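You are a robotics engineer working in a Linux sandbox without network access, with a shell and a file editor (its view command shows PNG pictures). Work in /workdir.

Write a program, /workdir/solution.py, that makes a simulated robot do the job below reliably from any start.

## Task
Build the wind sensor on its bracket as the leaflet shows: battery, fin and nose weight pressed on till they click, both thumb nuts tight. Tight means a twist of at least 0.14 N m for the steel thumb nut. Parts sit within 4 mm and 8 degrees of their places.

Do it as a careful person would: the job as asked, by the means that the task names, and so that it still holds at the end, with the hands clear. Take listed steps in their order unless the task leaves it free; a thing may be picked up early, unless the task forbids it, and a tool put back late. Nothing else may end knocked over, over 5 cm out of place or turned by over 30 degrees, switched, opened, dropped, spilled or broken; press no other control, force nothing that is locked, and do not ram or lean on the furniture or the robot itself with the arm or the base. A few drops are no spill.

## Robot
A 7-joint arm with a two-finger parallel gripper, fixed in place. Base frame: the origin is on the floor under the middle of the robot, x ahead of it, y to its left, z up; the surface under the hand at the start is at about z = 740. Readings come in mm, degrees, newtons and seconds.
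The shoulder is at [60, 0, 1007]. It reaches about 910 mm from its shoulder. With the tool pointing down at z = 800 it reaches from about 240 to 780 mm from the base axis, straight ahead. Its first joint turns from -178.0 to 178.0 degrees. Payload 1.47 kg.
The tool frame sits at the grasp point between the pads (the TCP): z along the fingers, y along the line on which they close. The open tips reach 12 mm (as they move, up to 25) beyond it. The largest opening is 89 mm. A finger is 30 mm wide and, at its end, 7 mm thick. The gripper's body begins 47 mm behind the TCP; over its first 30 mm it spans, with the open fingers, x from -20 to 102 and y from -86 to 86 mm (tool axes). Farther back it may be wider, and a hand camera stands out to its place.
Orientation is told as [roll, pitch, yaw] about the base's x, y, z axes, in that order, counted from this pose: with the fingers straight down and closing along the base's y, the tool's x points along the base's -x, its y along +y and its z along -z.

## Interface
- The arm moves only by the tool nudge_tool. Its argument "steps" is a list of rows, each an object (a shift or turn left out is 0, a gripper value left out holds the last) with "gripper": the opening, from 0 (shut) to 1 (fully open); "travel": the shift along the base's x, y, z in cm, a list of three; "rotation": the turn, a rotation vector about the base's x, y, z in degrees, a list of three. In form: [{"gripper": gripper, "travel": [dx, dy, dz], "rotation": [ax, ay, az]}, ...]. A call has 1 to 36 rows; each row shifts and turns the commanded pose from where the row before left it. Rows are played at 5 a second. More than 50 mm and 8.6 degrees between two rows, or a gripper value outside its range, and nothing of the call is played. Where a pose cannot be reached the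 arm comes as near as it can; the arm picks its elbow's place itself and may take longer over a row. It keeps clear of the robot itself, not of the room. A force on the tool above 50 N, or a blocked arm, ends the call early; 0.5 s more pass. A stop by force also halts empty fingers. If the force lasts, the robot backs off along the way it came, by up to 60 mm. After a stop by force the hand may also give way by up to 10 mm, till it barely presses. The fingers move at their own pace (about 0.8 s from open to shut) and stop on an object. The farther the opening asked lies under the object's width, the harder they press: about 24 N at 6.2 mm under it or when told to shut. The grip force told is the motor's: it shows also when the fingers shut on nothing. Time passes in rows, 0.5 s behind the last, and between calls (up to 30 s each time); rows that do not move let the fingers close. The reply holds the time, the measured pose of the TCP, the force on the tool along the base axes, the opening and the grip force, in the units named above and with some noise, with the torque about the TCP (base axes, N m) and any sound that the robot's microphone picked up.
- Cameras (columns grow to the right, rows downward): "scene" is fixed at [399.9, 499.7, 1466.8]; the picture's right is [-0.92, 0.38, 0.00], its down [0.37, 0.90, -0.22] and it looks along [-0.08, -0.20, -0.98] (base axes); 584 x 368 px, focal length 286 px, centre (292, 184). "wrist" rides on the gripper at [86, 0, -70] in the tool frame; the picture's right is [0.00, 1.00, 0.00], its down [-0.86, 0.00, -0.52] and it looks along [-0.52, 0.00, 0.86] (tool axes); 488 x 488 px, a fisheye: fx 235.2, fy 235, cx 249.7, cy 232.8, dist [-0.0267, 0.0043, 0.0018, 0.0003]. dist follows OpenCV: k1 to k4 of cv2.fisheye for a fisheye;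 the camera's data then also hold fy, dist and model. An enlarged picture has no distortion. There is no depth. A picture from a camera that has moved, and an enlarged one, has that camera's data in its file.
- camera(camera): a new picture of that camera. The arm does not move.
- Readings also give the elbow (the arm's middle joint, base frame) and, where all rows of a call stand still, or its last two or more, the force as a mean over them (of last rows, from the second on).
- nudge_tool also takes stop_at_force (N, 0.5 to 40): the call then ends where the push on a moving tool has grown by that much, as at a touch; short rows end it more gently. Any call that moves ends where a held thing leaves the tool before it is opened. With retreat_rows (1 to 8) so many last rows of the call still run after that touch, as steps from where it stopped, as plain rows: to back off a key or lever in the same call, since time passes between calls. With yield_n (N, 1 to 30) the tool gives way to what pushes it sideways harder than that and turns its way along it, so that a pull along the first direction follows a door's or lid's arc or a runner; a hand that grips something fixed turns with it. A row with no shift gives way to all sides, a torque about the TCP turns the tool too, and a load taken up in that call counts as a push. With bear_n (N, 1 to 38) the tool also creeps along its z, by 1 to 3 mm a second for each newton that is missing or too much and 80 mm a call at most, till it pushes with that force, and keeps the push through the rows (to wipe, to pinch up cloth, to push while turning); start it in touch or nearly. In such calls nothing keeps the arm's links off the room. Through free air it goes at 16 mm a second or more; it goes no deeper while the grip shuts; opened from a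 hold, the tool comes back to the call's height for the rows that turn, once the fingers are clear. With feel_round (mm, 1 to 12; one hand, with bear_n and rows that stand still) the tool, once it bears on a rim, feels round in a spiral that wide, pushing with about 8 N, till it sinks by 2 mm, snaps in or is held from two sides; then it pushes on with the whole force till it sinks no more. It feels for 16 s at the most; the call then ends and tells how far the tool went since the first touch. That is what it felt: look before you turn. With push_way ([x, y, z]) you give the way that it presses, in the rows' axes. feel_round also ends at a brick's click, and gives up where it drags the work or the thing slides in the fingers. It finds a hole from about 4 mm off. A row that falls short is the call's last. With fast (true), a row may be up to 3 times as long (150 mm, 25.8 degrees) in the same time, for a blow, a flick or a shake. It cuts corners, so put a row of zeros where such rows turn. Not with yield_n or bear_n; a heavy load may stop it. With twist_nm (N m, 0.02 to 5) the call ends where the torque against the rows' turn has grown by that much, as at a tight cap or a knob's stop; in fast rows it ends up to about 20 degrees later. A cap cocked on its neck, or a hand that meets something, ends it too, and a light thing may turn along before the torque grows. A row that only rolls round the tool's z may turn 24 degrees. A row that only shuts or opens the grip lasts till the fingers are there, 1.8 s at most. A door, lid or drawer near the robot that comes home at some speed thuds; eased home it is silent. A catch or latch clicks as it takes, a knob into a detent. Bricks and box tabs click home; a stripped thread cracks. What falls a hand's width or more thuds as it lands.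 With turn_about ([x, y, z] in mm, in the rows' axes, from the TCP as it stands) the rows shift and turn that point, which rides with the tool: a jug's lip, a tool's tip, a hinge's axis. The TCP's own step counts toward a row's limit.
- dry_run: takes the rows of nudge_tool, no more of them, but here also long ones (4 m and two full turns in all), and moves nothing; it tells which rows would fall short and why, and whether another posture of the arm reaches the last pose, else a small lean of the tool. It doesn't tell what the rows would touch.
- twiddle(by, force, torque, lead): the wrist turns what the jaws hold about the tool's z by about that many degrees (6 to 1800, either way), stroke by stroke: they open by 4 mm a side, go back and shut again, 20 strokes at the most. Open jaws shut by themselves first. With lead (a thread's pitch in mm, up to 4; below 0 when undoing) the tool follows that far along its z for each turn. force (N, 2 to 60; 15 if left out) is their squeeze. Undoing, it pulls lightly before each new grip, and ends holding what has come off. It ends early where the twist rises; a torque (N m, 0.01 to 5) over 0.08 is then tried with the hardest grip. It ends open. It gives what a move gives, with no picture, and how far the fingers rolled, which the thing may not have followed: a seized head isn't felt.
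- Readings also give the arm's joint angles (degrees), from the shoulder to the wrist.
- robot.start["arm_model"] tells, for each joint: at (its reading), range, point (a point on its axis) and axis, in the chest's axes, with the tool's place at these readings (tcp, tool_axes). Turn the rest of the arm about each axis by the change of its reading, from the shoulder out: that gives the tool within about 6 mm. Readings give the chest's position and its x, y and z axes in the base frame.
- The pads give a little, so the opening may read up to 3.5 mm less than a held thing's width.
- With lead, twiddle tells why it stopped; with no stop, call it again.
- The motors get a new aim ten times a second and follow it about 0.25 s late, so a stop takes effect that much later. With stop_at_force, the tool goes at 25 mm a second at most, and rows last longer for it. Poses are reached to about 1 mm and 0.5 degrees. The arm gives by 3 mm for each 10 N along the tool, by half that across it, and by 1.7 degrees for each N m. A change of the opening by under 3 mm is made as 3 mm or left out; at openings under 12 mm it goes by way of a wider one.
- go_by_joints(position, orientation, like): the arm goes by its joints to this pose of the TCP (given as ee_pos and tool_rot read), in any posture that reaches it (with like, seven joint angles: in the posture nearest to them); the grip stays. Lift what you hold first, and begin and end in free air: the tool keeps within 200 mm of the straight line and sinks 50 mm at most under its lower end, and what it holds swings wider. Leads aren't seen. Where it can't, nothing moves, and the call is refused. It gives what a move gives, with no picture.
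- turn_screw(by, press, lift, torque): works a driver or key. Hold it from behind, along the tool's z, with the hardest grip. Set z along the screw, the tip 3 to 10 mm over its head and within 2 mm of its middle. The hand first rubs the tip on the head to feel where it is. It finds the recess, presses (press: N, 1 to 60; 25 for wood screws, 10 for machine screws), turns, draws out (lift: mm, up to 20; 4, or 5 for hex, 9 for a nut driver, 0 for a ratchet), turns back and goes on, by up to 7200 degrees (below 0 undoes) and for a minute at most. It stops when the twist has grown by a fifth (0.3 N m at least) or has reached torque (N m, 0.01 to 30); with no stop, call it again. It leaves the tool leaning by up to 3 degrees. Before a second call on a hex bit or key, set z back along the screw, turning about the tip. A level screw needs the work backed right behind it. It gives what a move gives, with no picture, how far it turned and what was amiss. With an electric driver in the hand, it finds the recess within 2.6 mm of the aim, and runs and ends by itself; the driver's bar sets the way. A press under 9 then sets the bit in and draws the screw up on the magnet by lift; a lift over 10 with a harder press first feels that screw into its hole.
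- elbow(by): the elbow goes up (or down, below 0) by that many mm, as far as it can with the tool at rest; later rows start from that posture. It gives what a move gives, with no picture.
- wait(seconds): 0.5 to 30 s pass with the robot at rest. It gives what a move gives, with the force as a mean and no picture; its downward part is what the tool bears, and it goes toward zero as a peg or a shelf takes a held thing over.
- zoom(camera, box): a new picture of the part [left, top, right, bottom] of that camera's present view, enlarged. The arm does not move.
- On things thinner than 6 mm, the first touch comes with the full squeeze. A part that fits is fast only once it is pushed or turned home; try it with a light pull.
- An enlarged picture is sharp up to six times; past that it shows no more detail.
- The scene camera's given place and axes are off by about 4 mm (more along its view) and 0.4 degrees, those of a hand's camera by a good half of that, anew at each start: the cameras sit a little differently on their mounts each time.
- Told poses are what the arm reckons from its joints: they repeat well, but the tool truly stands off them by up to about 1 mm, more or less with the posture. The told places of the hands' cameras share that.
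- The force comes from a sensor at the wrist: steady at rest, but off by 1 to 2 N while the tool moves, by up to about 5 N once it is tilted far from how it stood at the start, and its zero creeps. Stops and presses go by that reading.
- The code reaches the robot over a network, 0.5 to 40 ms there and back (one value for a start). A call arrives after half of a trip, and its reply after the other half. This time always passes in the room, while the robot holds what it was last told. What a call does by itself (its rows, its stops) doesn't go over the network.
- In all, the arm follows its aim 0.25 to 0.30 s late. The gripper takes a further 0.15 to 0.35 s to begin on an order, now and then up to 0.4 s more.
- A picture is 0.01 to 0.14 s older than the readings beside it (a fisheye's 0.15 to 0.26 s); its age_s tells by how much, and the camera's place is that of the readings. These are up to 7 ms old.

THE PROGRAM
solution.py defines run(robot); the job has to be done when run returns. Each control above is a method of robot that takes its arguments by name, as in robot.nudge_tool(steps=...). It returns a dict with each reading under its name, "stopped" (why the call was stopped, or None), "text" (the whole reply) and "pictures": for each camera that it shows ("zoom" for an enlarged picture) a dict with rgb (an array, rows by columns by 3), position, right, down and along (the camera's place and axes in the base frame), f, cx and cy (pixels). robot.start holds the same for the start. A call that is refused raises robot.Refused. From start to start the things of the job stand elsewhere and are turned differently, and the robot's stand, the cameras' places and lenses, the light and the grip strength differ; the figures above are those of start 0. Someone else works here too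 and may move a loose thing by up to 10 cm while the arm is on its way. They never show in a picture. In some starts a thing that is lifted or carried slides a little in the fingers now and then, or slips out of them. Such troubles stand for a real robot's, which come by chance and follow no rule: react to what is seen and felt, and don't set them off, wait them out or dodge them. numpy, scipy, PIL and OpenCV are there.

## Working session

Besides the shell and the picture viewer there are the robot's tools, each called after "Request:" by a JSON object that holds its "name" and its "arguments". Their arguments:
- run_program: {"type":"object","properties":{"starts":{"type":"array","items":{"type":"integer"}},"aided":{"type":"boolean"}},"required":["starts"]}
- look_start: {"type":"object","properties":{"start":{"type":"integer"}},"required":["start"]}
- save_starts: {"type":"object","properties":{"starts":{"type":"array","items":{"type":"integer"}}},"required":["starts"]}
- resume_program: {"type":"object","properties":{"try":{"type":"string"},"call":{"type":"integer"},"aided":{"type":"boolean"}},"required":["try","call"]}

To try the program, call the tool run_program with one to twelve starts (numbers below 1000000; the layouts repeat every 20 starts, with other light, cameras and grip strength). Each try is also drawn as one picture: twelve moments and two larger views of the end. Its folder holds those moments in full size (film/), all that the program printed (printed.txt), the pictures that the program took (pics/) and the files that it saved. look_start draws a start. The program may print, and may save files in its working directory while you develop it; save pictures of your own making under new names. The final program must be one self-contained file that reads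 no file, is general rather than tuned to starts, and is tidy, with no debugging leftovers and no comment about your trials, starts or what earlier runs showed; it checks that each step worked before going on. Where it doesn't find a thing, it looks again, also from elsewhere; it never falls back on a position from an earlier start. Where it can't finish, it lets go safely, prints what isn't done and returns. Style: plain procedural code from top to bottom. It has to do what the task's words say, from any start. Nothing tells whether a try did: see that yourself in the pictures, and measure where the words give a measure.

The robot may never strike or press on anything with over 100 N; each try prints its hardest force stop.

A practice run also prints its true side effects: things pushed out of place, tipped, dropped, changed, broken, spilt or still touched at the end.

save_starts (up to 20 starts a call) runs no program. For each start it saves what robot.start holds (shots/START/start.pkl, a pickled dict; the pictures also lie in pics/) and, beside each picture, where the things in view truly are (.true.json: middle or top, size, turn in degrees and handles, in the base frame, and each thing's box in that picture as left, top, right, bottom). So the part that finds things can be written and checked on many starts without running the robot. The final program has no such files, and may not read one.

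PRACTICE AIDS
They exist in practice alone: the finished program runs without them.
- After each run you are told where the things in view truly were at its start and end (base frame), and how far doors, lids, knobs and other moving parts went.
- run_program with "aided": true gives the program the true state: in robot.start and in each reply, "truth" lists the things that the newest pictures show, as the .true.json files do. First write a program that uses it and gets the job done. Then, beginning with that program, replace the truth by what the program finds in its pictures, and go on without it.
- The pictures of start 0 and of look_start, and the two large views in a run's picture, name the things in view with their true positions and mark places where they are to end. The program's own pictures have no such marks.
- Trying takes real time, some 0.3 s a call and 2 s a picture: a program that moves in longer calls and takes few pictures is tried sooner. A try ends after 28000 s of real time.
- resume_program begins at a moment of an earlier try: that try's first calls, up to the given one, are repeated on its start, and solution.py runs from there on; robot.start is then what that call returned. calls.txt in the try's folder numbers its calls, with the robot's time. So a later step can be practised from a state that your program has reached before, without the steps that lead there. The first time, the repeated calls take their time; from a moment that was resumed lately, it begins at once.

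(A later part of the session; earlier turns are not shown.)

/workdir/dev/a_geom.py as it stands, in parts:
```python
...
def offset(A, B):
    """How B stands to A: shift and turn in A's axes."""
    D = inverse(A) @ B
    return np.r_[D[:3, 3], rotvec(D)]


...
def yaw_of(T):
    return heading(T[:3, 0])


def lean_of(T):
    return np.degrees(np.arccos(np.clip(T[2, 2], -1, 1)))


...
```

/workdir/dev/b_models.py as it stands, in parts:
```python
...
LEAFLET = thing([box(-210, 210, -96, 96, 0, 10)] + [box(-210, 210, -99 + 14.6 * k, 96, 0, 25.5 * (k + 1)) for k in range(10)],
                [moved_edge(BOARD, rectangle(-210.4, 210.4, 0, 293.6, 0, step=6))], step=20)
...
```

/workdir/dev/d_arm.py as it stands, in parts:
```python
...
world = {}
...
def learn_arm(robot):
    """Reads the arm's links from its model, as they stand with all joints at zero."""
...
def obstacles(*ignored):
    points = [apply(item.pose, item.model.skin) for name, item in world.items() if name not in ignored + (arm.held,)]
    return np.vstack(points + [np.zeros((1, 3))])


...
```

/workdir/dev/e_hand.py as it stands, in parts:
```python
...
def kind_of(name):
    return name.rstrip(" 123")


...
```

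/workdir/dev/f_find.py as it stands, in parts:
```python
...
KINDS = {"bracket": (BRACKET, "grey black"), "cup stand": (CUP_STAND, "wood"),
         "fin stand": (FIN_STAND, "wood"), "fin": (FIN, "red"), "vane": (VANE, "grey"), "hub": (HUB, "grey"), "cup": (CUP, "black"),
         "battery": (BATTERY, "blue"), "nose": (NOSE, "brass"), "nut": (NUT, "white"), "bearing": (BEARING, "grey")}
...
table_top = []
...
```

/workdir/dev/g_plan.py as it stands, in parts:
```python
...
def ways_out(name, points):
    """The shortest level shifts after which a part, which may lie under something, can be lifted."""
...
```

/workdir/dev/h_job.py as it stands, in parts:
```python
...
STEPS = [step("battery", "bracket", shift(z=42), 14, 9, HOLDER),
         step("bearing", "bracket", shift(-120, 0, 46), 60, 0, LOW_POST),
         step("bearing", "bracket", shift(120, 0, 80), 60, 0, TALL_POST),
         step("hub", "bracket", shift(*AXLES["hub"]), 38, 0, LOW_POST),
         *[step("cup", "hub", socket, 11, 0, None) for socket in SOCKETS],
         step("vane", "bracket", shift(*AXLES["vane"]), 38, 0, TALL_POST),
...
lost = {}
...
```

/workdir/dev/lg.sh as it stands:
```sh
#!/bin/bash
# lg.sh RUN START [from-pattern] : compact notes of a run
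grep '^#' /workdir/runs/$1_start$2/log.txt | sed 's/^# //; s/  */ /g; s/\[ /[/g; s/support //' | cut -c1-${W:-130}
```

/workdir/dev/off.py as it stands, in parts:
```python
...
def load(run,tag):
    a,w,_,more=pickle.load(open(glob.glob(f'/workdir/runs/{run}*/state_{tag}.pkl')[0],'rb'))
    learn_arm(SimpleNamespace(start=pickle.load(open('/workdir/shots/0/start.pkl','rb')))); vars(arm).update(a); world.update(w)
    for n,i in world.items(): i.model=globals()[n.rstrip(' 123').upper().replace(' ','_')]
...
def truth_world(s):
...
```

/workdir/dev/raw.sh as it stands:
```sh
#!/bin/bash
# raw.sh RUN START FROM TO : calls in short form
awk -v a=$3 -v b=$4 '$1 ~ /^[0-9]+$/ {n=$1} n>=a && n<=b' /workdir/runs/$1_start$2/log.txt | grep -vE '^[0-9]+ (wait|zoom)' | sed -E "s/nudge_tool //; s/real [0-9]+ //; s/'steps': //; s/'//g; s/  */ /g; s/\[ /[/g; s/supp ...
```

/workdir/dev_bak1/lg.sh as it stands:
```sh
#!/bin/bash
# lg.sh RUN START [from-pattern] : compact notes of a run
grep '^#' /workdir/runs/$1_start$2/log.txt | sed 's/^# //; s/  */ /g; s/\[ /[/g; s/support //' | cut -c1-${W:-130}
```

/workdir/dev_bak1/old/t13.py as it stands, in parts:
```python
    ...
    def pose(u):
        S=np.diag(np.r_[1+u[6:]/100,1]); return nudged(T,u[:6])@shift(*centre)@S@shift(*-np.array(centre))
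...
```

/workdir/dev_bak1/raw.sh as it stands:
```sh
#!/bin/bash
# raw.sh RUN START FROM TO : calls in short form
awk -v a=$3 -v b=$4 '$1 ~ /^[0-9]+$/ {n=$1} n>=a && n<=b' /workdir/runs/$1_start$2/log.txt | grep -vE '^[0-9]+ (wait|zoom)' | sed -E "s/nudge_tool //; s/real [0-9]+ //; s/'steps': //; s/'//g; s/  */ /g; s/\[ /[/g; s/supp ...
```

Request:
{"name": "run_program", "arguments": {"starts": [6,7,8,9,10,11,12,14], "aided": true}}

```text
start 6: the program ran to its end; ended at 1769 s after 1038 calls; force stops 0; side effects: none; picture: runs/037_start6/film.png
truly, at the start (base frame, mm): bearing middle [420.0, 144.0, 751.0], turned 45.0 degrees; bearing middle [816.0, 255.0, 751.0], turned 48.0 degrees; rotor hub middle [657.0, 303.0, 754.0], turned -90.0 degrees; wind cup middle [394.0, 256.0, 748.0], turned 107.0 degrees; wind cup middle [453.0, 337.0, 748.0], turned 131.0 degrees; wind cup middle [508.0, 384.0, 748.0], turned 92.0 degrees; vane arm middle [624.0, -270.0, 754.0], turned -1.0 degrees; tail fin middle [632.0, -113.0, 787.0], turned -80.0 degrees; nose weight middle [497.0, 44.0, 751.0], turned 172.0 degrees; sensor battery middle [570.0, 278.0, 756.0], turned 177.0 degrees; steel thumb nut middle [757.0, 198.0, 748.0], turned 6.0 degrees; steel thumb nut middle [786.0, 26.0, 748.0], turned -133.0 degrees
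truly, at the end (base frame, mm): bearing middle [620.0, 50.0, 831.0], turned 16.0 degrees; rotor hub middle [620.0, 290.0, 822.0], turned -91.0 degrees; wind cup middle [650.0, 247.0, 827.0], turned -61.0 degrees; wind cup middle [641.0, 337.0, 827.0], turned 60.0 degrees; wind cup middle [568.0, 285.0, 826.0], turned 179.0 degrees; vane arm middle [617.0, 17.0, 858.0], turned -95.0 degrees; tail fin middle [644.0, -176.0, 764.0], turned -78.0 degrees; nose weight middle [624.0, 102.0, 864.0], turned -62.0 degrees; sensor battery middle [620.0, 170.0, 798.0], turned -90.0 degrees; steel thumb nut middle [620.0, 290.0, 845.0], turned -30.0 degrees; steel thumb nut middle [620.0, 50.0, 879.0], turned 168.0 degrees; fin stand middle [630.0, -107.0, 748.0], turned -80.0 degrees; leaflet middle [953.0, 193.0, 873.0], turned -91.0 degrees
fit_part: the hand met something
fit_part: the cup 3 doesn't seem to sit right
fit_part: stopped on the way (the held thing left the tool; the commanded pose is now the measured one)
fit_part: not to be seen: fin
fit_part: not to be seen: fin
fit_part: not to be seen: fin
fit_part: not to be seen: fin
fit_part: not to be seen: fin
fit_part: not to be seen: fin
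fit_part: not to be seen: fin
Not finished: not to be seen: fin

start 7: the program ran to its end; ended at 948 s after 488 calls; force stops 0; side effects: none; picture: runs/037_start7/film.png
truly, at the start (base frame, mm): bearing middle [638.0, -22.0, 751.0], turned -38.0 degrees; bearing middle [615.0, -85.0, 751.0], turned -113.0 degrees; rotor hub middle [223.0, 352.0, 754.0], turned 74.0 degrees; wind cup middle [443.0, 342.0, 748.0], turned 45.0 degrees; wind cup middle [652.0, 296.0, 748.0], turned -45.0 degrees; wind cup middle [473.0, 469.0, 748.0], turned 34.0 degrees; vane arm middle [515.0, 118.0, 754.0], turned 1.0 degrees; tail fin middle [868.0, 59.0, 787.0], turned -75.0 degrees; nose weight middle [694.0, -28.0, 751.0], turned -142.0 degrees; sensor battery middle [575.0, 346.0, 756.0], turned -76.0 degrees; steel thumb nut middle [632.0, 365.0, 748.0], turned 68.0 degrees; steel thumb nut middle [673.0, 195.0, 748.0], turned 148.0 degrees
truly, at the end (base frame, mm): bearing middle [686.0, 121.0, 831.0], turned -69.0 degrees; rotor hub middle [516.0, 290.0, 822.0], turned -45.0 degrees; wind cup middle [484.0, 250.0, 827.0], turned -135.0 degrees; wind cup middle [568.0, 282.0, 826.0], turned -15.0 degrees; wind cup middle [498.0, 339.0, 826.0], turned 105.0 degrees; vane arm middle [709.0, 96.0, 858.0], turned -46.0 degrees; tail fin middle [868.0, 59.0, 787.0], turned -75.0 degrees; nose weight middle [650.0, 158.0, 863.0], turned -122.0 degrees; sensor battery middle [601.0, 205.0, 798.0], turned 135.0 degrees; steel thumb nut middle [516.0, 290.0, 845.0], turned 144.0 degrees; steel thumb nut middle [686.0, 120.0, 879.0], turned -108.0 degrees; fin stand middle [866.0, 65.0, 748.0], turned -75.0 degrees; leaflet middle [876.0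, 372.0, 873.0], turned -40.0 degrees; cup stand middle [359.0, 430.0, 752.0], turned -45.0 degrees
fit_part: the cup 3 sits too awkwardly in the hand
fit_part: there is no way to take the fin
fit_part: there is no way to take the fin
fit_part: there is no way to take the fin
fit_part: there is no way to take the fin
fit_part: there is no way to take the fin
fit_part: there is no way to take the fin
fit_part: there is no way to take the fin
fit_part: there is no way to take the fin
Not finished: there is no way to take the fin

start 8: the program ran to its end; ended at 1119 s after 606 calls; force stops 0; side effects: none; picture: runs/037_start8/film.png
truly, at the start (base frame, mm): bearing middle [348.0, 383.0, 751.0], turned 74.0 degrees; bearing middle [564.0, 141.0, 751.0], turned -10.0 degrees; rotor hub middle [197.0, 554.0, 754.0], turned -64.0 degrees; wind cup middle [291.0, 541.0, 748.0], turned 155.0 degrees; wind cup middle [453.0, 575.0, 752.0], turned 169.0 degrees; wind cup middle [533.0, 529.0, 748.0], turned 54.0 degrees; vane arm middle [703.0, 178.0, 754.0], turned -49.0 degrees; tail fin middle [810.0, 256.0, 787.0], turned -52.0 degrees; nose weight middle [855.0, 93.0, 751.0], turned -98.0 degrees; sensor battery middle [479.0, 386.0, 756.0], turned -82.0 degrees; steel thumb nut middle [339.0, 452.0, 748.0], turned 63.0 degrees; steel thumb nut middle [226.0, 410.0, 748.0], turned 25.0 degrees; cup stand middle [419.0, 561.0, 752.0], turned -39.0 degrees
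truly, at the end (base frame, mm): bearing middle [651.0, 297.0, 831.0], turned 59.0 degrees; rotor hub middle [481.0, 467.0, 822.0], turned -164.0 degrees; wind cup middle [533.0, 459.0, 826.0], turned -14.0 degrees; wind cup middle [449.0, 426.0, 827.0], turned -134.0 degrees; wind cup middle [462.0, 516.0, 826.0], turned 106.0 degrees; vane arm middle [674.0, 274.0, 856.0], turned -44.0 degrees; tail fin middle [733.0, 216.0, 888.0], turned -43.0 degrees; nose weight middle [613.0, 333.0, 865.0], turned -109.0 degrees; sensor battery middle [566.0, 382.0, 798.0], turned -45.0 degrees; steel thumb nut middle [481.0, 467.0, 845.0], turned 78.0 degrees; steel thumb nut middle [651.0, 297.0, 879.0], turned -12.0 degrees; cup stand middle [412.0, 556.0, 752.0], turned -38.0 degrees
fit_part: the fingers missed the cup 3
fit_part: the cup 3 is no longer where it was

start 9: the program ran to its end; ended at 1004 s after 516 calls; force stops 0; side effects: none; picture: runs/037_start9/film.png
truly, at the start (base frame, mm): bearing middle [609.0, -12.0, 751.0], turned 75.0 degrees; bearing middle [602.0, 56.0, 751.0], turned -148.0 degrees; rotor hub middle [479.0, 233.0, 754.0], turned -127.0 degrees; wind cup middle [432.0, 393.0, 752.0], turned 123.0 degrees; wind cup middle [544.0, 387.0, 748.0], turned 92.0 degrees; wind cup middle [345.0, 312.0, 748.0], turned -112.0 degrees; vane arm middle [529.0, 163.0, 754.0], turned 44.0 degrees; tail fin middle [931.0, 132.0, 787.0], turned -10.0 degrees; nose weight middle [664.0, 113.0, 751.0], turned 172.0 degrees; sensor battery middle [636.0, 263.0, 756.0], turned -149.0 degrees; steel thumb nut middle [802.0, 113.0, 748.0], turned 162.0 degrees; steel thumb nut middle [717.0, 274.0, 748.0], turned -114.0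 degrees; cup stand middle [364.0, 432.0, 752.0], turned -46.0 degrees
truly, at the end (base frame, mm): bearing middle [722.0, 85.0, 831.0], turned -134.0 degrees; rotor hub middle [551.0, 255.0, 822.0], turned -166.0 degrees; wind cup middle [518.0, 214.0, 827.0], turned -135.0 degrees; wind cup middle [602.0, 246.0, 827.0], turned -15.0 degrees; wind cup middle [533.0, 304.0, 826.0], turned 104.0 degrees; vane arm middle [743.0, 60.0, 858.0], turned -49.0 degrees; tail fin middle [931.0, 132.0, 787.0], turned -10.0 degrees; nose weight middle [687.0, 124.0, 863.0], turned -118.0 degrees; sensor battery middle [636.0, 170.0, 798.0], turned 135.0 degrees; steel thumb nut middle [721.0, 85.0, 879.0], turned -175.0 degrees; steel thumb nut middle [552.0, 255.0, 845.0], turned -69.0 degrees; fin stand middle [925.0, 133.0, 748.0], turned -10.0 degrees; leaflet middle [766.0, 441.0, 873.0], turned -50.0 degrees
fit_part: the bearing 1 is no longer where it was
fit_part: the cup 2 sits too awkwardly in the hand
fit_part: the nut 2 doesn't seem to sit right
fit_part: there is no way to take the fin
fit_part: there is no way to take the fin
fit_part: there is no way to take the fin
fit_part: there is no way to take the fin
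fit_part: there is no way to take the fin
fit_part: there is no way to take the fin
fit_part: there is no way to take the fin
fit_part: there is no way to take the fin
Not finished: there is no way to take the fin

start 10: the program ran to its end; ended at 1044 s after 562 calls; force stops 0; side effects: none; picture: runs/037_start10/film.png
truly, at the start (base frame, mm): bearing middle [566.0, 268.0, 751.0], turned 127.0 degrees; bearing middle [557.0, 408.0, 751.0], turned -116.0 degrees; rotor hub middle [236.0, 516.0, 754.0], turned -62.0 degrees; wind cup middle [309.0, 442.0, 748.0], turned 103.0 degrees; wind cup middle [670.0, 370.0, 748.0], turned -121.0 degrees; wind cup middle [571.0, 501.0, 748.0], turned 105.0 degrees; vane arm middle [742.0, -3.0, 754.0], turned 159.0 degrees; tail fin middle [931.0, 50.0, 787.0], turned -65.0 degrees; nose weight middle [750.0, 128.0, 751.0], turned -70.0 degrees; sensor battery middle [426.0, 319.0, 756.0], turned -160.0 degrees; steel thumb nut middle [531.0, 196.0, 748.0], turned 132.0 degrees; steel thumb nut middle [792.0, 165.0, 748.0], turned -101.0 degrees; cup stand middle [430.0, 501.0, 752.0], turned -45.0 degrees
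truly, at the end (base frame, mm): bearing middle [757.0, 191.0, 831.0], turned -102.0 degrees; rotor hub middle [587.0, 361.0, 822.0], turned -45.0 degrees; wind cup middle [639.0, 353.0, 826.0], turned -15.0 degrees; wind cup middle [569.0, 410.0, 826.0], turned 105.0 degrees; wind cup middle [554.0, 321.0, 827.0], turned -135.0 degrees; vane arm middle [780.0, 168.0, 856.0], turned -45.0 degrees; tail fin middle [838.0, 109.0, 888.0], turned -45.0 degrees; nose weight middle [719.0, 228.0, 865.0], turned -164.0 degrees; sensor battery middle [672.0, 276.0, 798.0], turned 135.0 degrees; steel thumb nut middle [587.0, 361.0, 845.0], turned -122.0 degrees; steel thumb nut middle [757.0, 191.0, 879.0], turned 36.0 degrees
fit_part: the cup 3 doesn't seem to sit right

start 11: the program ran to its end; ended at 1070 s after 559 calls; force stops 0; side effects: none; picture: runs/037_start11/film.png
truly, at the start (base frame, mm): bearing middle [156.0, 615.0, 751.0], turned 45.0 degrees; bearing middle [-180.0, 635.0, 751.0], turned -14.0 degrees; rotor hub middle [-270.0, 353.0, 754.0], turned -46.0 degrees; wind cup middle [67.0, 640.0, 748.0], turned -13.0 degrees; wind cup middle [-27.0, 488.0, 748.0], turned -95.0 degrees; wind cup middle [65.0, 473.0, 749.0], turned 177.0 degrees; vane arm middle [294.0, 426.0, 754.0], turned 85.0 degrees; tail fin middle [442.0, 654.0, 787.0], turned 5.0 degrees; nose weight middle [243.0, 571.0, 751.0], turned 177.0 degrees; sensor battery middle [257.0, 653.0, 756.0], turned 150.0 degrees; steel thumb nut middle [9.0, 393.0, 748.0], turned 37.0 degrees; steel thumb nut middle [190.0, 390.0, 748.0], turned 132.0 degrees; cup stand middle [-200.0, 508.0, 752.0], turned 0.0 degrees
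truly, at the end (base frame, mm): bearing middle [250.0, 520.0, 831.0], turned -14.0 degrees; rotor hub middle [10.0, 520.0, 822.0], turned -2.0 degrees; wind cup middle [14.0, 469.0, 827.0], turned -91.0 degrees; wind cup middle [53.0, 550.0, 827.0], turned 29.0 degrees; wind cup middle [-37.0, 543.0, 826.0], turned 148.0 degrees; vane arm middle [283.0, 520.0, 856.0], turned 1.0 degrees; tail fin middle [366.0, 521.0, 888.0], turned 0.0 degrees; nose weight middle [198.0, 519.0, 865.0], turned -120.0 degrees; sensor battery middle [130.0, 520.0, 798.0], turned 0.0 degrees; steel thumb nut middle [250.0, 520.0, 879.0], turned 37.0 degrees; steel thumb nut middle [10.0, 520.0, 845.0], turned -160.0 degrees; leaflet middle [102.0, 826.0, 873.0], turned 7.0 degrees
fit_part: the cup 3 doesn't lie as it seemed to

start 12: the program ran to its end; ended at 951 s after 488 calls; force stops 0; side effects: none; picture: runs/037_start12/film.png
truly, at the start (base frame, mm): bearing middle [537.0, 18.0, 751.0], turned -19.0 degrees; bearing middle [769.0, -137.0, 751.0], turned -159.0 degrees; rotor hub middle [687.0, -187.0, 754.0], turned 28.0 degrees; wind cup middle [688.0, 216.0, 748.0], turned -155.0 degrees; wind cup middle [578.0, 189.0, 748.0], turned -47.0 degrees; wind cup middle [659.0, -57.0, 748.0], turned -15.0 degrees; vane arm middle [700.0, -446.0, 754.0], turned 18.0 degrees; tail fin middle [567.0, -596.0, 787.0], turned -53.0 degrees; nose weight middle [506.0, -345.0, 751.0], turned -26.0 degrees; sensor battery middle [721.0, -264.0, 756.0], turned 51.0 degrees; steel thumb nut middle [554.0, -260.0, 748.0], turned 141.0 degrees; steel thumb nut middle [581.0, -135.0, 748.0], turned -153.0 degrees; cup stand middle [668.0, 55.0, 752.0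], turned -101.0 degrees
truly, at the end (base frame, mm): bearing middle [620.0, -350.0, 831.0], turned -148.0 degrees; rotor hub middle [620.0, -110.0, 822.0], turned -90.0 degrees; wind cup middle [650.0, -152.0, 827.0], turned -60.0 degrees; wind cup middle [568.0, -115.0, 827.0], turned -180.0 degrees; wind cup middle [641.0, -62.0, 826.0], turned 60.0 degrees; vane arm middle [618.0, -383.0, 858.0], turned -94.0 degrees; tail fin middle [567.0, -596.0, 787.0], turned -53.0 degrees; nose weight middle [624.0, -298.0, 863.0], turned -26.0 degrees; sensor battery middle [620.0, -230.0, 798.0], turned -90.0 degrees; steel thumb nut middle [620.0, -350.0, 879.0], turned 51.0 degrees; steel thumb nut middle [620.0, -110.0, 845.0], turned -60.0 degrees; leaflet middle [916.0, -315.0, 873.0], turned -93.0 degrees; fin stand middle [564.0, -591.0, 748.0], turned -53.0 degrees; cup stand middle [668.0, 55.0, 752.0], turned -101.0 degrees
locate_bracket: what was taken for the bracket doesn't look like it from near by
fit_part: the bearing 2 is no longer where it was
fit_part: there is no way to take the fin
fit_part: there is no way to take the fin
fit_part: there is no way to take the fin
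fit_part: there is no way to take the fin
fit_part: there is no way to take the fin
fit_part: there is no way to take the fin
fit_part: there is no way to take the fin
fit_part: there is no way to take the fin
Not finished: there is no way to take the fin

start 14: the program ran to its end; ended at 1046 s after 549 calls; force stops 0; side effects: none; picture: runs/037_start14/film.png
truly, at the start (base frame, mm): bearing middle [272.0, 396.0, 751.0], turned 97.0 degrees; bearing middle [281.0, 474.0, 751.0], turned -172.0 degrees; rotor hub middle [623.0, 529.0, 754.0], turned 64.0 degrees; wind cup middle [384.0, 428.0, 748.0], turned 178.0 degrees; wind cup middle [326.0, 806.0, 748.0], turned 105.0 degrees; wind cup middle [516.0, 512.0, 748.0], turned -162.0 degrees; vane arm middle [488.0, 227.0, 754.0], turned -47.0 degrees; tail fin middle [883.0, 310.0, 787.0], turned -51.0 degrees; nose weight middle [681.0, 411.0, 751.0], turned 103.0 degrees; sensor battery middle [621.0, 90.0, 756.0], turned -63.0 degrees; steel thumb nut middle [641.0, 171.0, 748.0], turned 0.0 degrees; steel thumb nut middle [267.0, 538.0, 748.0], turned 144.0 degrees
truly, at the end (base frame, mm): bearing middle [651.0, 297.0, 831.0], turned 112.0 degrees; rotor hub middle [481.0, 467.0, 822.0], turned 75.0 degrees; wind cup middle [448.0, 426.0, 826.0], turned -135.0 degrees; wind cup middle [532.0, 459.0, 826.0], turned -15.0 degrees; wind cup middle [462.0, 516.0, 826.0], turned 105.0 degrees; vane arm middle [673.0, 273.0, 856.0], turned -46.0 degrees; tail fin middle [731.0, 213.0, 888.0], turned -45.0 degrees; nose weight middle [614.0, 334.0, 865.0], turned 61.0 degrees; sensor battery middle [566.0, 382.0, 798.0], turned -45.0 degrees; steel thumb nut middle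 [651.0, 297.0, 879.0], turned 16.0 degrees; steel thumb nut middle [481.0, 467.0, 845.0], turned 129.0 degrees
```

```bash
cd /workdir/dev; cat > st.py <<'E'
"st.py: offline state from a checkpoint"
from off import *
import h_job,g_plan,f_find,e_hand,d_arm
from h_job import *
for m in (h_job,g_plan,f_find,e_hand,d_arm): m.say=print
G={**vars(h_job)}; exec(open('/workdir/dev/dbg.py').read(),G)
def state(run,s,tag):
    learn_arm(SimpleNamespace(start=pickle.load(open(f'/workdir/shots/{s%20}/start.pkl','rb'))))
    G['restore'](None,f'{run}_start{s}/',tag) if 0 else None
    a,w,_,top,steps=pickle.load(open(f'/workdir/runs/{run}_start{s}/state_{tag}.pkl','rb'))
    vars(arm).update(a); world.clear(); table_top[:]=top[0]; lost.clear(); lost.update(top[1])
    for n,i in w.items(): world[n]=SimpleNamespace(model=LEAFLET if n=='leaflet' else KINDS[kind_of(n)][0],**i)
    for x,y in zip(STEPS,steps): vars(x).update({k:v for k,v in y.items() if k not in('kind','base','seat','entry','rests_at','focus')})
E
cat > t9.py <<'E'
from st import *
for s in (7,9,12):
    state('037',s,'11'); f=world['fin'].pose; print(s,f[:3,3],yaw_of(f),lean_of(f),world['fin stand'].pose[:3,3],yaw_of(world['fin stand'].pose),'vane',offset(world['bracket'].pose,world['vane'].pose))
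    print(ways_out('fin',obstacles('fin')))
    truth_world(s); f=world['fin'].pose; print(s,f[:3,3],yaw_of(f))
E
python3 t9.py; for s in 7 9 12; do ./lg.sh 037 $s | grep -E 'fin' | head -8; done
```

```text
7 [865.05  67.57 757.29] -73.55362711141149 8.537736462515939e-07 [865.86  67.33 740.44] 104.94139455451737 vane [120.32   0.07 102.05   0.18  -2.34  -1.36]
[]
7 [866.45  64.8  757.  ] -75.0
9 [923.33 133.79 757.18] -9.742065599028203 0.0 [924.6  134.11 740.18] 169.40483577812623 vane [120.53  -0.06 102.51  -0.26  -2.37  -3.93]
[]
9 [925.09 133.04 757.  ] -9.999999999999998
12 [ 563.39 -592.19  757.12] -53.80767996742717 8.537736462515939e-07 [ 563.48 -591.36  740.18] 127.33687716384212 vane [120.42   0.06 102.29   0.11  -2.47  -3.78]
[]
12 [ 563.39 -591.21  757.  ] -53.0
pick_out fin stand 17 1 0.72 0.84 126 18 [865.86 67.33 740.44] [0. 0. 1.]
pick_out fin 18 1 0.90 0.65 176 1 [865.05 67.57 757.29] [0. 0. 1.]
TROUBLE there is no way to take the fin
TROUBLE there is no way to take the fin
TROUBLE there is no way to take the fin
TROUBLE there is no way to take the fin
TROUBLE there is no way to take the fin
TROUBLE there is no way to take the fin
pick_out fin stand 17 1 0.81 0.87 120 15 [924.6 134.11 740.18] [0. 0. 1.]
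pick_out fin 18 1 0.67 0.96 78 2 [923.33 133.79 757.18] [0. 0. 1.]
TROUBLE there is no way to take the fin
TROUBLE there is no way to take the fin
TROUBLE there is no way to take the fin
TROUBLE there is no way to take the fin
TROUBLE there is no way to take the fin
TROUBLE there is no way to take the fin
pick_out fin stand 36 1 0.72 0.83 126 27 [563.48 -591.36 740.18] [0. 0. 1.]
pick_out fin 37 1 0.85 0.77 178 1 [563.39 -592.19 757.12] [0. 0. 1.]
TROUBLE there is no way to take the fin
TROUBLE there is no way to take the fin
TROUBLE there is no way to take the fin
TROUBLE there is no way to take the fin
TROUBLE there is no way to take the fin
TROUBLE there is no way to take the fin
```

```bash
cd /workdir/dev; ./lg.sh 037 6 | grep -A32 'checkpoint 11' | cut -c1-110; ./lg.sh 037 6 | grep -B6 -A4 'TROUBLE the'
```

```text
checkpoint 11 444
plan fin 1.1022972343973247 0.0 0 [0. 0. 0.]
measure fin 124 [-0.05 -0.2 0.07 0. 0. 0.79] 0.99 167
measure fin 125 [1.18 -0.46 0.33 0. -0.34 0.78] 0.99 145
TROUBLE stopped on the way (the held thing left the tool; the commanded pose is now the measured one)
measure vane 128 [-0.5 -0.53 -0.31 -0.35 0.96 -0.41] 0.86 356
measure vane 131 [0.15 -0.53 0.67 -0.97 -0.98 0.45] 0.94 297
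review fin 129 [0.14 4.14 -1.21 -7.83 12.95 2.35] 0.29149824
pick_out fin stand 134 1 0.75 0.98 126 28 [629.97 -106.22 739.61] [0. 0. 1.]
pick_out fin 135 1 0.36 0.41 182 31 [651.48 -137.36 741.96] [0. 1. 0.]
pick_out fin 135 2 0.31 0.37 180 33 [665.65 -211.53 741.97] [0. -1. 0.]
pick_out fin 137 1 0.36 0.47 156 41 [640.77 -212.17 742.03] [0. 1. 0.]
pick_out fin 137 2 0.36 0.45 147 33 [631.69 -139.96 742.04] [0. -1. 0.]
pick_out fin 138 1 0.33 0.02 121 36 [546.53 36.59 741.95] [0. 1. 0.]
pick_out fin 138 2 0.34 0.01 109 35 [554.6 105.62 741.98] [0. -1. 0.]
pick_out fin 139 1 0.33 0.00 167 21 [476.78 -98.11 742. ] [0. 1. 0.]
pick_out fin 139 2 0.32 0.00 135 26 [541.58 -118.59 742. ] [0. -1. 0.]
pick_out fin 141 1 0.47 0.35 181 35 [627.22 -139.79 741.94] [0. 1. 0.]
pick_out fin 141 2 0.54 0.33 190 49 [663.85 -207.77 741.96] [0. -1. 0.]
pick_out fin 143 1 0.36 0.45 185 15 [638.1 -226.97 742.02] [0. 1. 0.]
pick_out fin 143 2 0.34 0.45 157 31 [667.77 -207.31 742.08] [0. -1. 0.]
pick_out fin 144 1 0.30 0.46 193 1 [633.24 -116. 756.58] [0. 0. 1.]
pick_out fin 145 1 0.30 0.46 189 1 [629.93 -98.71 756.61] [0. 0. 1.]
pick_out fin 147 1 0.66 0.38 214 41 [646.17 -215.04 742.09] [0. 1. 0.]
pick_out fin 147 2 0.64 0.31 157 38 [665.37 -209.36 742.01] [0. -1. 0.]
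pick_out fin 149 1 0.50 0.33 165 38 [642.57 -197.74 741.8 ] [0. 1. 0.]
pick_out fin 149 2 0.45 0.28 139 51 [660.67 -192.91 741.94] [0. -1. 0.]
pick_out fin 151 1 0.53 0.36 170 34 [637.22 -216.8 741.98] [0. 1. 0.]
pick_out fin 151 2 0.47 0.47 100 56 [632.58 -141.23 741.8 ] [0. -1. 0.]
pick_out fin 152 1 0.32 0.00 136 26 [525.9 173.27 742. ] [0. 1. 0.]
pick_out fin 152 2 0.32 0.00 129 23 [512.32 160.65 742. ] [0. -1. 0.]
pick_out fin 157 1 0.60 0.35 151 40 [637. -155.74 741.94] [0. 1. 0.]
pick_out fin 157 2 0.65 0.31 202 42 [670.09 -217.22 741.86] [0. -1. 0.]
felt [0.31 0.37 0.06 -0.03 -0.26 -0.11] [-0.7 0. 1.5]
measure bearing 2 47 [-0.09 0.32 0.35 -0.13 0.93 -0. ] 1.00 123
sits bearing 2 [-0.32 0.08 0.35] 0.9415048284691796
checkpoint 3 123
plan hub 0.03441877488196848 0.0 0 [15. 0. 0.]
measure hub 48 [0.33 -0.2 0.38 0. 0. 0.07] 0.96 467
TROUBLE the hand met something
pick_out hub 51 1 0.78 0.79 466 18 [670.95 305.28 740.66] [0. 0. 1.]
pick_out hub 51 2 0.90 0.32 358 52 [670.6 295.47 767.93] [0. 1. 0.]
pick_out hub 51 3 0.84 0.54 173 52 [669.27 296.85 767.64] [-0. 0.6 -0.8]
pick_out hub 51 4 0.79 0.47 163 52 [667.28 302.35 767.85] [0. 0. -1.]
--
measure hub 83 [-0.32 0.1 -0.54 -0.06 1.19 -0.72] 0.79 146
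measure cup 3 84 [0.1 -0.06 0.02 0.05 -0.01 -0.05] 0.96 362
felt [-0.17 0.48 -0.66 0.32 0.22 0.11] [-0.6 0.1 1.9]
measure hub 85 [0.14 0.01 0.23 0.04 -1.44 19.39] 0.73 469
measure cup 3 86 [-5.32 -7.77 0.05 -0.64 2.78 -5.07] 0.75 306
sits cup 3 [-5.32 -7.77 0.05] 2.8485034104970888
TROUBLE the cup 3 doesn't seem to sit right
measure hub 87 [-0.14 0.03 0.3 -0.48 0.55 -19.43] 0.91 604
measure hub 89 [-0.05 -0.07 0.17 0.14 -0.27 0.3 ] 0.93 468
review cup 3 88 [-0.02 -0.13 0.07 -2.03 3.97 -0.08] 0.91515714
sits cup 3 [-0.02 -0.13 0.07] 4.460451819760595
```

View /workdir/runs/037_start6/film.png

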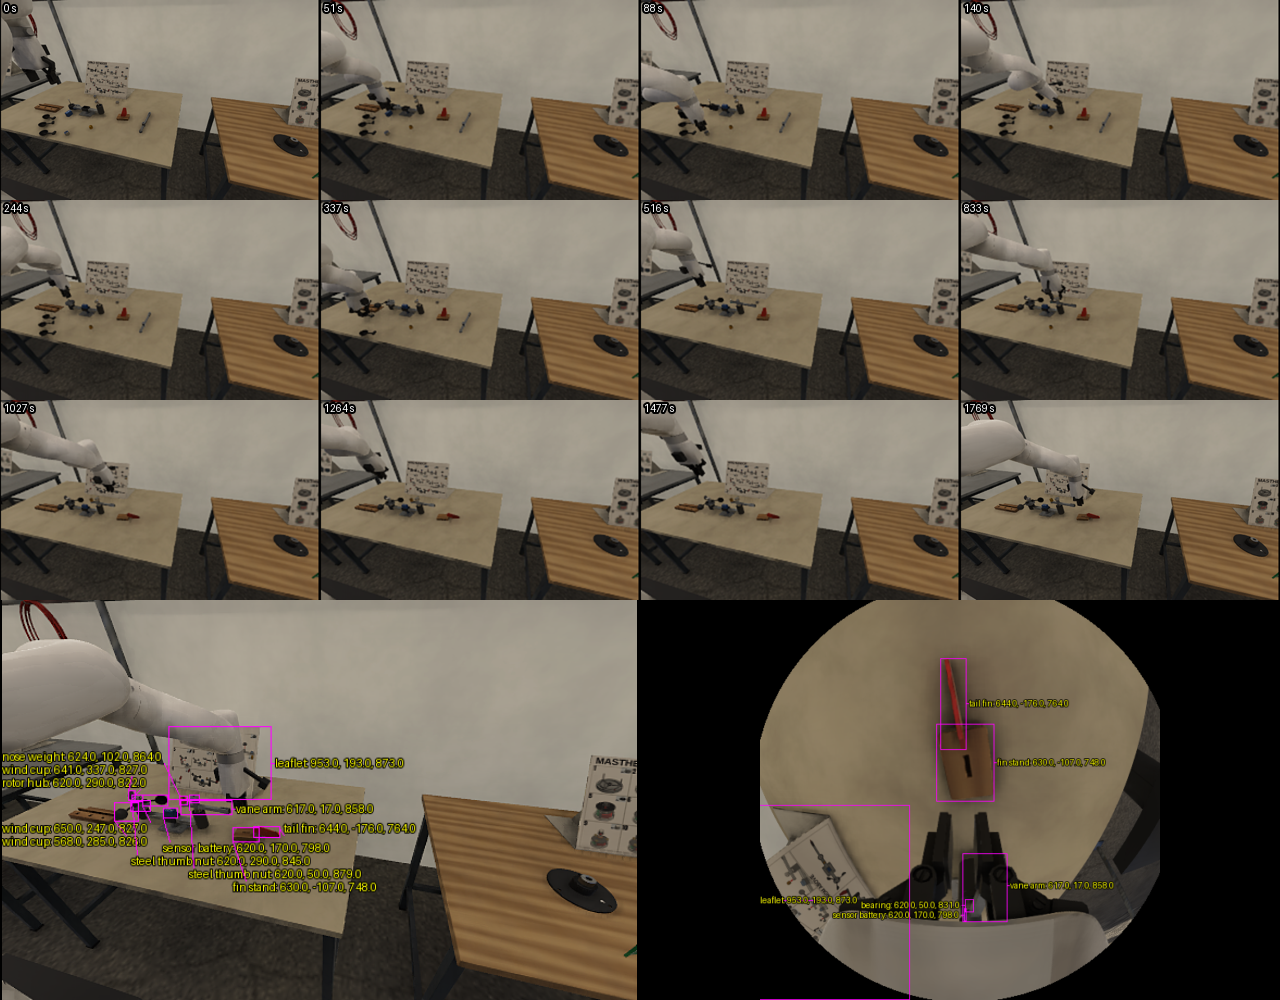

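```bash
cd /workdir/dev; ./raw.sh 037 6 124 138 | cut -c1-330; for s in 7 8 9; do echo == $s; ./lg.sh 037 $s | grep -v 'no way to take' | grep -B7 -A3 'TROUBLE the' | grep -v pick_out; done; ./lg.sh 037 12 | head -16
```

```text
124 {(1,[0.0,0.0,0.0],[0.0,0.0,0.0])} [602.3,60.2,897.8] [0.2,24.2,150.0] [0.6,0.0,0.5] [0.02,0.11,-0.01] 31.7 0.1 [11.9,9.0,-2.3,124.4,-30.0,31.2,63.5] {mean force: [0.57,0.04,0.47]} 
125 {(3,[-0.08,-0.49,71.97],[-0.15,-0.21,-0.21])} [602.0,59.5,970.0] [0.2,24.2,150.1] [0.6,0.1,0.1] [-0.01,0.09,-0.02] 31.7 0.0 [11.8,2.8,-1.0,119.8,-24.0,41.3,56.7]  
126 go_by_joints {position: [656.79,303.06,821.32],orientation: [-0.0,-0.01,-165.11],} [657.3,302.2,821.5] [0.1,0.1,-165.2] [0.8,0.0,0.4] [0.0,0.11,0.01] 31.7 0.0 [26.7,48.6,0.2,69.6,-0.3,61.7,12.3]  
# measure hub 48 [0.33 -0.2 0.38 0. 0. 0.07] 0.96 467
129 {(1,[0.44,-0.2,-11.62],[-0.0,-0.01,0.05])} [656.9,302.5,809.6] [0.1,0.1,-165.2] [0.6,0.2,0.5] [-0.02,0.08,0.01] 31.7 0.0 [26.8,49.4,0.2,70.2,-0.4,60.3,12.3]  
130 {(7,[0.0,0.0,-28.0],[0.0,0.0,0.0]),stop_at_force: 6} [657.3,302.7,781.0] [0.1,0.1,-165.2] [0.5,0.2,0.5] [-0.02,0.08,0.01] 31.7 0.0 [26.7,51.9,0.3,70.6,-0.4,57.4,12.3]  
131 {(1,[0.0,0.0,0.0],[0.0,0.0,0.0])} [657.3,302.7,781.0] [0.1,0.1,-165.2] [0.5,0.1,0.6] [-0.02,0.07,0.0] 17.3 28.0 [26.7,51.9,0.3,70.6,-0.4,57.5,12.3] {mean force: [0.49,0.13,0.6]} 
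132 {(4,[15.0,0.0,2.0],[0.0,0.0,0.0]),stop_at_force: 8} [672.5,302.4,783.4] [0.1,0.1,-165.3] [0.1,0.6,0.0] [-0.08,0.01,0.01] 17.3 28.7 [26.2,55.1,0.3,64.4,-0.4,60.4,11.8]  
133 {(3,[0.0,0.0,20.0],[0.0,0.0,0.0])} [672.5,302.8,803.6] [0.1,0.1,-165.2] [0.2,0.1,0.5] [-0.01,0.03,0.01] 0.0 22.8 [26.2,53.6,0.3,63.7,-0.4,62.6,11.8] {stopped: stopped in row 3: the held thing left the tool; the commanded pose 
# TROUBLE the hand met something
136 {(1,[0.0,0.0,0.0],[0.0,0.0,0.0])} [672.5,302.8,803.5] [0.1,0.1,-165.2] [0.1,0.1,0.4] [-0.01,0.02,0.01] 28.1 0.0 [26.2,53.6,0.3,63.7,-0.4,62.6,11.7] {mean force: [0.22,0.13,0.39]} 
137 {(5,[-0.09,0.05,40.0],[0.0,0.0,-0.0]),stop_at_force: 15} [672.2,302.3,844.1] [0.1,0.1,-165.2] [0.6,0.2,0.7] [-0.03,0.1,0.0] 28.1 0.0 [26.1,50.9,0.3,61.7,-0.4,67.3,11.7]  
138 go_by_joints {position: [518.7,172.52,1090.02],orientation: [-0.0,15.0,-159.38],} [518.3,172.1,1089.6] [-0.2,15.0,-159.6] [0.4,0.3,0.2] [-0.04,0.05,-0.01] 28.1 0.0 [20.5,-9.9,0.1,112.1,0.2,62.9,0.0]  
== 7
measure hub 85 [0.83 0.78 -0.08 -0.08 0.4 -1.9 ] 0.93 428
measure cup 3 86 [-0.03 -0.2 -0.12 -0.26 0.17 -0.07] 0.99 379
measure cup 3 87 [-0.48 -0.03 -0.02 -1.02 0.45 0.21] 0.99 366
REFUSED go_by_joints it found no way there; nothing moved {'position': [450.3, 257.4, 964.5], 'orientation': [-91.3, 0.4, 43.7], '
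measure cup 3 88 [-0.11 -0.43 -0.22 -8.14 0.38 -2.53] 0.97 351
measure hub 89 [-0.07 -0.69 -0.18 -0.04 1.37 -4.6 ] 0.81 79
measure cup 3 90 [0.22 -0.23 -0.05 -0.2 0.03 -0.04] 0.95 352
TROUBLE the cup 3 sits too awkwardly in the hand
measure cup 3 91 [0.08 -0.11 -0.09 -0.03 -0.03 -0. ] 0.96 353
REFUSED go_by_joints it found no way there; nothing moved {'position': [182.7, 498.6, 982.4], 'orientation': [-9.5, 8.2, -119.1], 
measure cup 3 92 [-0.3 0.19 0.15 -0.09 0.1 0.04] 0.97 352
== 8
aside cup 1 0.17571520419475958 0.0 [0. 0. 0.] [447.91 253.61 748.61] 89.99999999999999
measure cup 1 30 [-0.13 0.59 -0.35 0.6 0.24 -0.46] 0.99 376
measure cup 1 31 [-0.69 0.33 0.2 0.66 -0.1 0.25] 0.98 359
measure cup 1 32 [-0.25 0.05 0.04 0. 0.07 0.18] 0.99 359
measure cup 1 33 [0.73 1.05 -0.08 -0.06 0.17 -1.22] 0.97 377
aside cup 3 9.338713243845211 6.4 [0. 0. 0.] [107.32 555.25 748.61] 89.99999999999999
measure cup 3 34 [-0.14 -0.59 0.97 0.53 -0.49 -0.81] 0.99 360
TROUBLE the fingers missed the cup 3
aside cup 3 10.632567943832086 6.8 [0. 0. 0.] [107.32 555.25 748.61] 89.99999999999999
measure cup 3 35 [8.08 1.12 1.92 -0.98 10.15 0.29] 0.30 323
TROUBLE the cup 3 is no longer where it was
== 9
measure battery 41 [0.14 -0.05 0.12 -0.06 -0.07 0.14] 1.00 95
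felt [0.02 0.38 9.7 -0.09 -0.12 0.12] [0.1 0. -0.1]
measure battery 42 [0.98 -0.35 1.06 0.34 -0. -0.12] 1.00 90
sits battery [0.98 -0.35 1.06] 0.3396735162175031
checkpoint 1 102
plan bearing 1 2.4076766311454953 0.0 0 [0. 0. 0.]
measure bearing 1 43 [0. 0. 0. 0. 0. 0.] 0.00 187
TROUBLE the bearing 1 is no longer where it was
examine bearing 1 46 1 0.99 374 [648.23 65.22 740.06] [0. 0. 1.]
--
measure hub 66 [-0.16 0.02 0.26 -0.01 -0.01 -0.02] 0.96 473
measure hub 67 [-0.12 0.26 -0.15 -0.07 -0.02 -0.11] 0.97 468
measure cup 2 68 [0.72 -1.18 1.7 -0.15 0.14 0.01] 0.98 374
measure cup 2 69 [-0.13 -0.24 -0.15 -1.12 0.46 -0.06] 0.99 360
measure cup 2 70 [-0.18 -0.33 0.52 -7.25 1.17 -2.57] 0.98 352
measure hub 71 [0.2 0.43 -0.28 0.15 0.02 -0.28] 0.83 435
measure cup 2 72 [-0.14 -0.38 -0.08 -0.16 -0.09 0.16] 0.97 352
TROUBLE the cup 2 sits too awkwardly in the hand
measure cup 2 73 [-0.01 -0.02 -0.01 0.01 -0. 0.01] 0.97 352
measure cup 2 74 [-0.04 1.33 0.51 -0.13 0.58 -1.42] 0.95 352
measure cup 2 75 [-0.82 0.43 -0.32 -0.17 -0.03 -0.76] 0.94 350
--
measure bracket 124 [-0.17 -0.43 0.02 0. 0. 0. ] 0.97 138
measure nut 2 125 [-0.01 0. -0.01 0. -0. 0. ] 1.00 124
felt [0.3 -0.16 6.31 -0.04 -0.07 0.12] [0.1 -0.2 0.4]
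twiddle None 1080.0 167.89999999999998 [-0.01, 0.06, 0.0]
twiddle the grip shut on nothing 387.0 174.29999999999995 [-0.01, 0.07, 0.0]
measure nut 2 126 [0.24 0.07 2.1 0.12 0.21 -0. ] 0.99 135
sits nut 2 [0.06 0.24 2.1 ] 0.2384257311760756
TROUBLE the nut 2 doesn't seem to sit right
measure bracket 127 [-0. -0.08 0.03 0. 0. 0. ] 0.95 115
measure bracket 129 [-0.13 0.19 -0.01 0. 0. 0. ] 0.85 115
review nut 2 128 [-0.06 -0.23 1.93 0.3 0.34 -0. ] 0.991281
pick_out bracket 1 1 0.78 0.54 869 24 [621.44 -230.13 736.33] [-0.01 -0. 1. ]
pick_out bracket 2 1 0.57 0.25 828 25 [845.61 -250.04 740.08] [0. -0. 1.]
pick_out bracket 3 1 0.52 0.29 869 26 [689.21 -154.72 738.31] [0. -0.01 1. ]
pick_out bracket 5 1 0.64 0.59 688 42 [627.04 -228.41 738.34] [0. -0. 1.]
leaflet 0.5927709507624254
mount [0.75 2.02 -1.4 0.03 0.09 -0.03] [624.07 -230.24 740. ] -91.78076019129028 12
TROUBLE what was taken for the bracket doesn't look like it from near by
pick_out bracket 20 1 0.76 0.78 763 33 [621.86 -229.45 737.6 ] [-0. 0. 1.]
leaflet 0.5936877578682108
mount [0.69 2.15 -1.53 0.05 0.07 0.1 ] [620.09 -230.23 740. ] -90.04145259269002 12
pick_out cup stand 35 1 0.94 0.81 384 43 [668.2 53.91 739.36] [0. 0. 1.]
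pick_out fin stand 36 1 0.72 0.83 126 27 [563.48 -591.36 740.18] [0. 0. 1.]
pick_out fin 37 1 0.85 0.77 178 1 [563.39 -592.19 757.12] [0. 0. 1.]
pick_out vane 38 1 0.81 0.83 444 15 [668.07 -457.01 739.89] [0. 0. 1.]
pick_out hub 39 1 0.76 0.87 503 18 [686.93 -187.24 740.77] [0. 0. 1.]
pick_out cup 40 1 0.84 0.74 350 14 [716.02 236.82 745.38] [0.2 -0.98 0. ]
```

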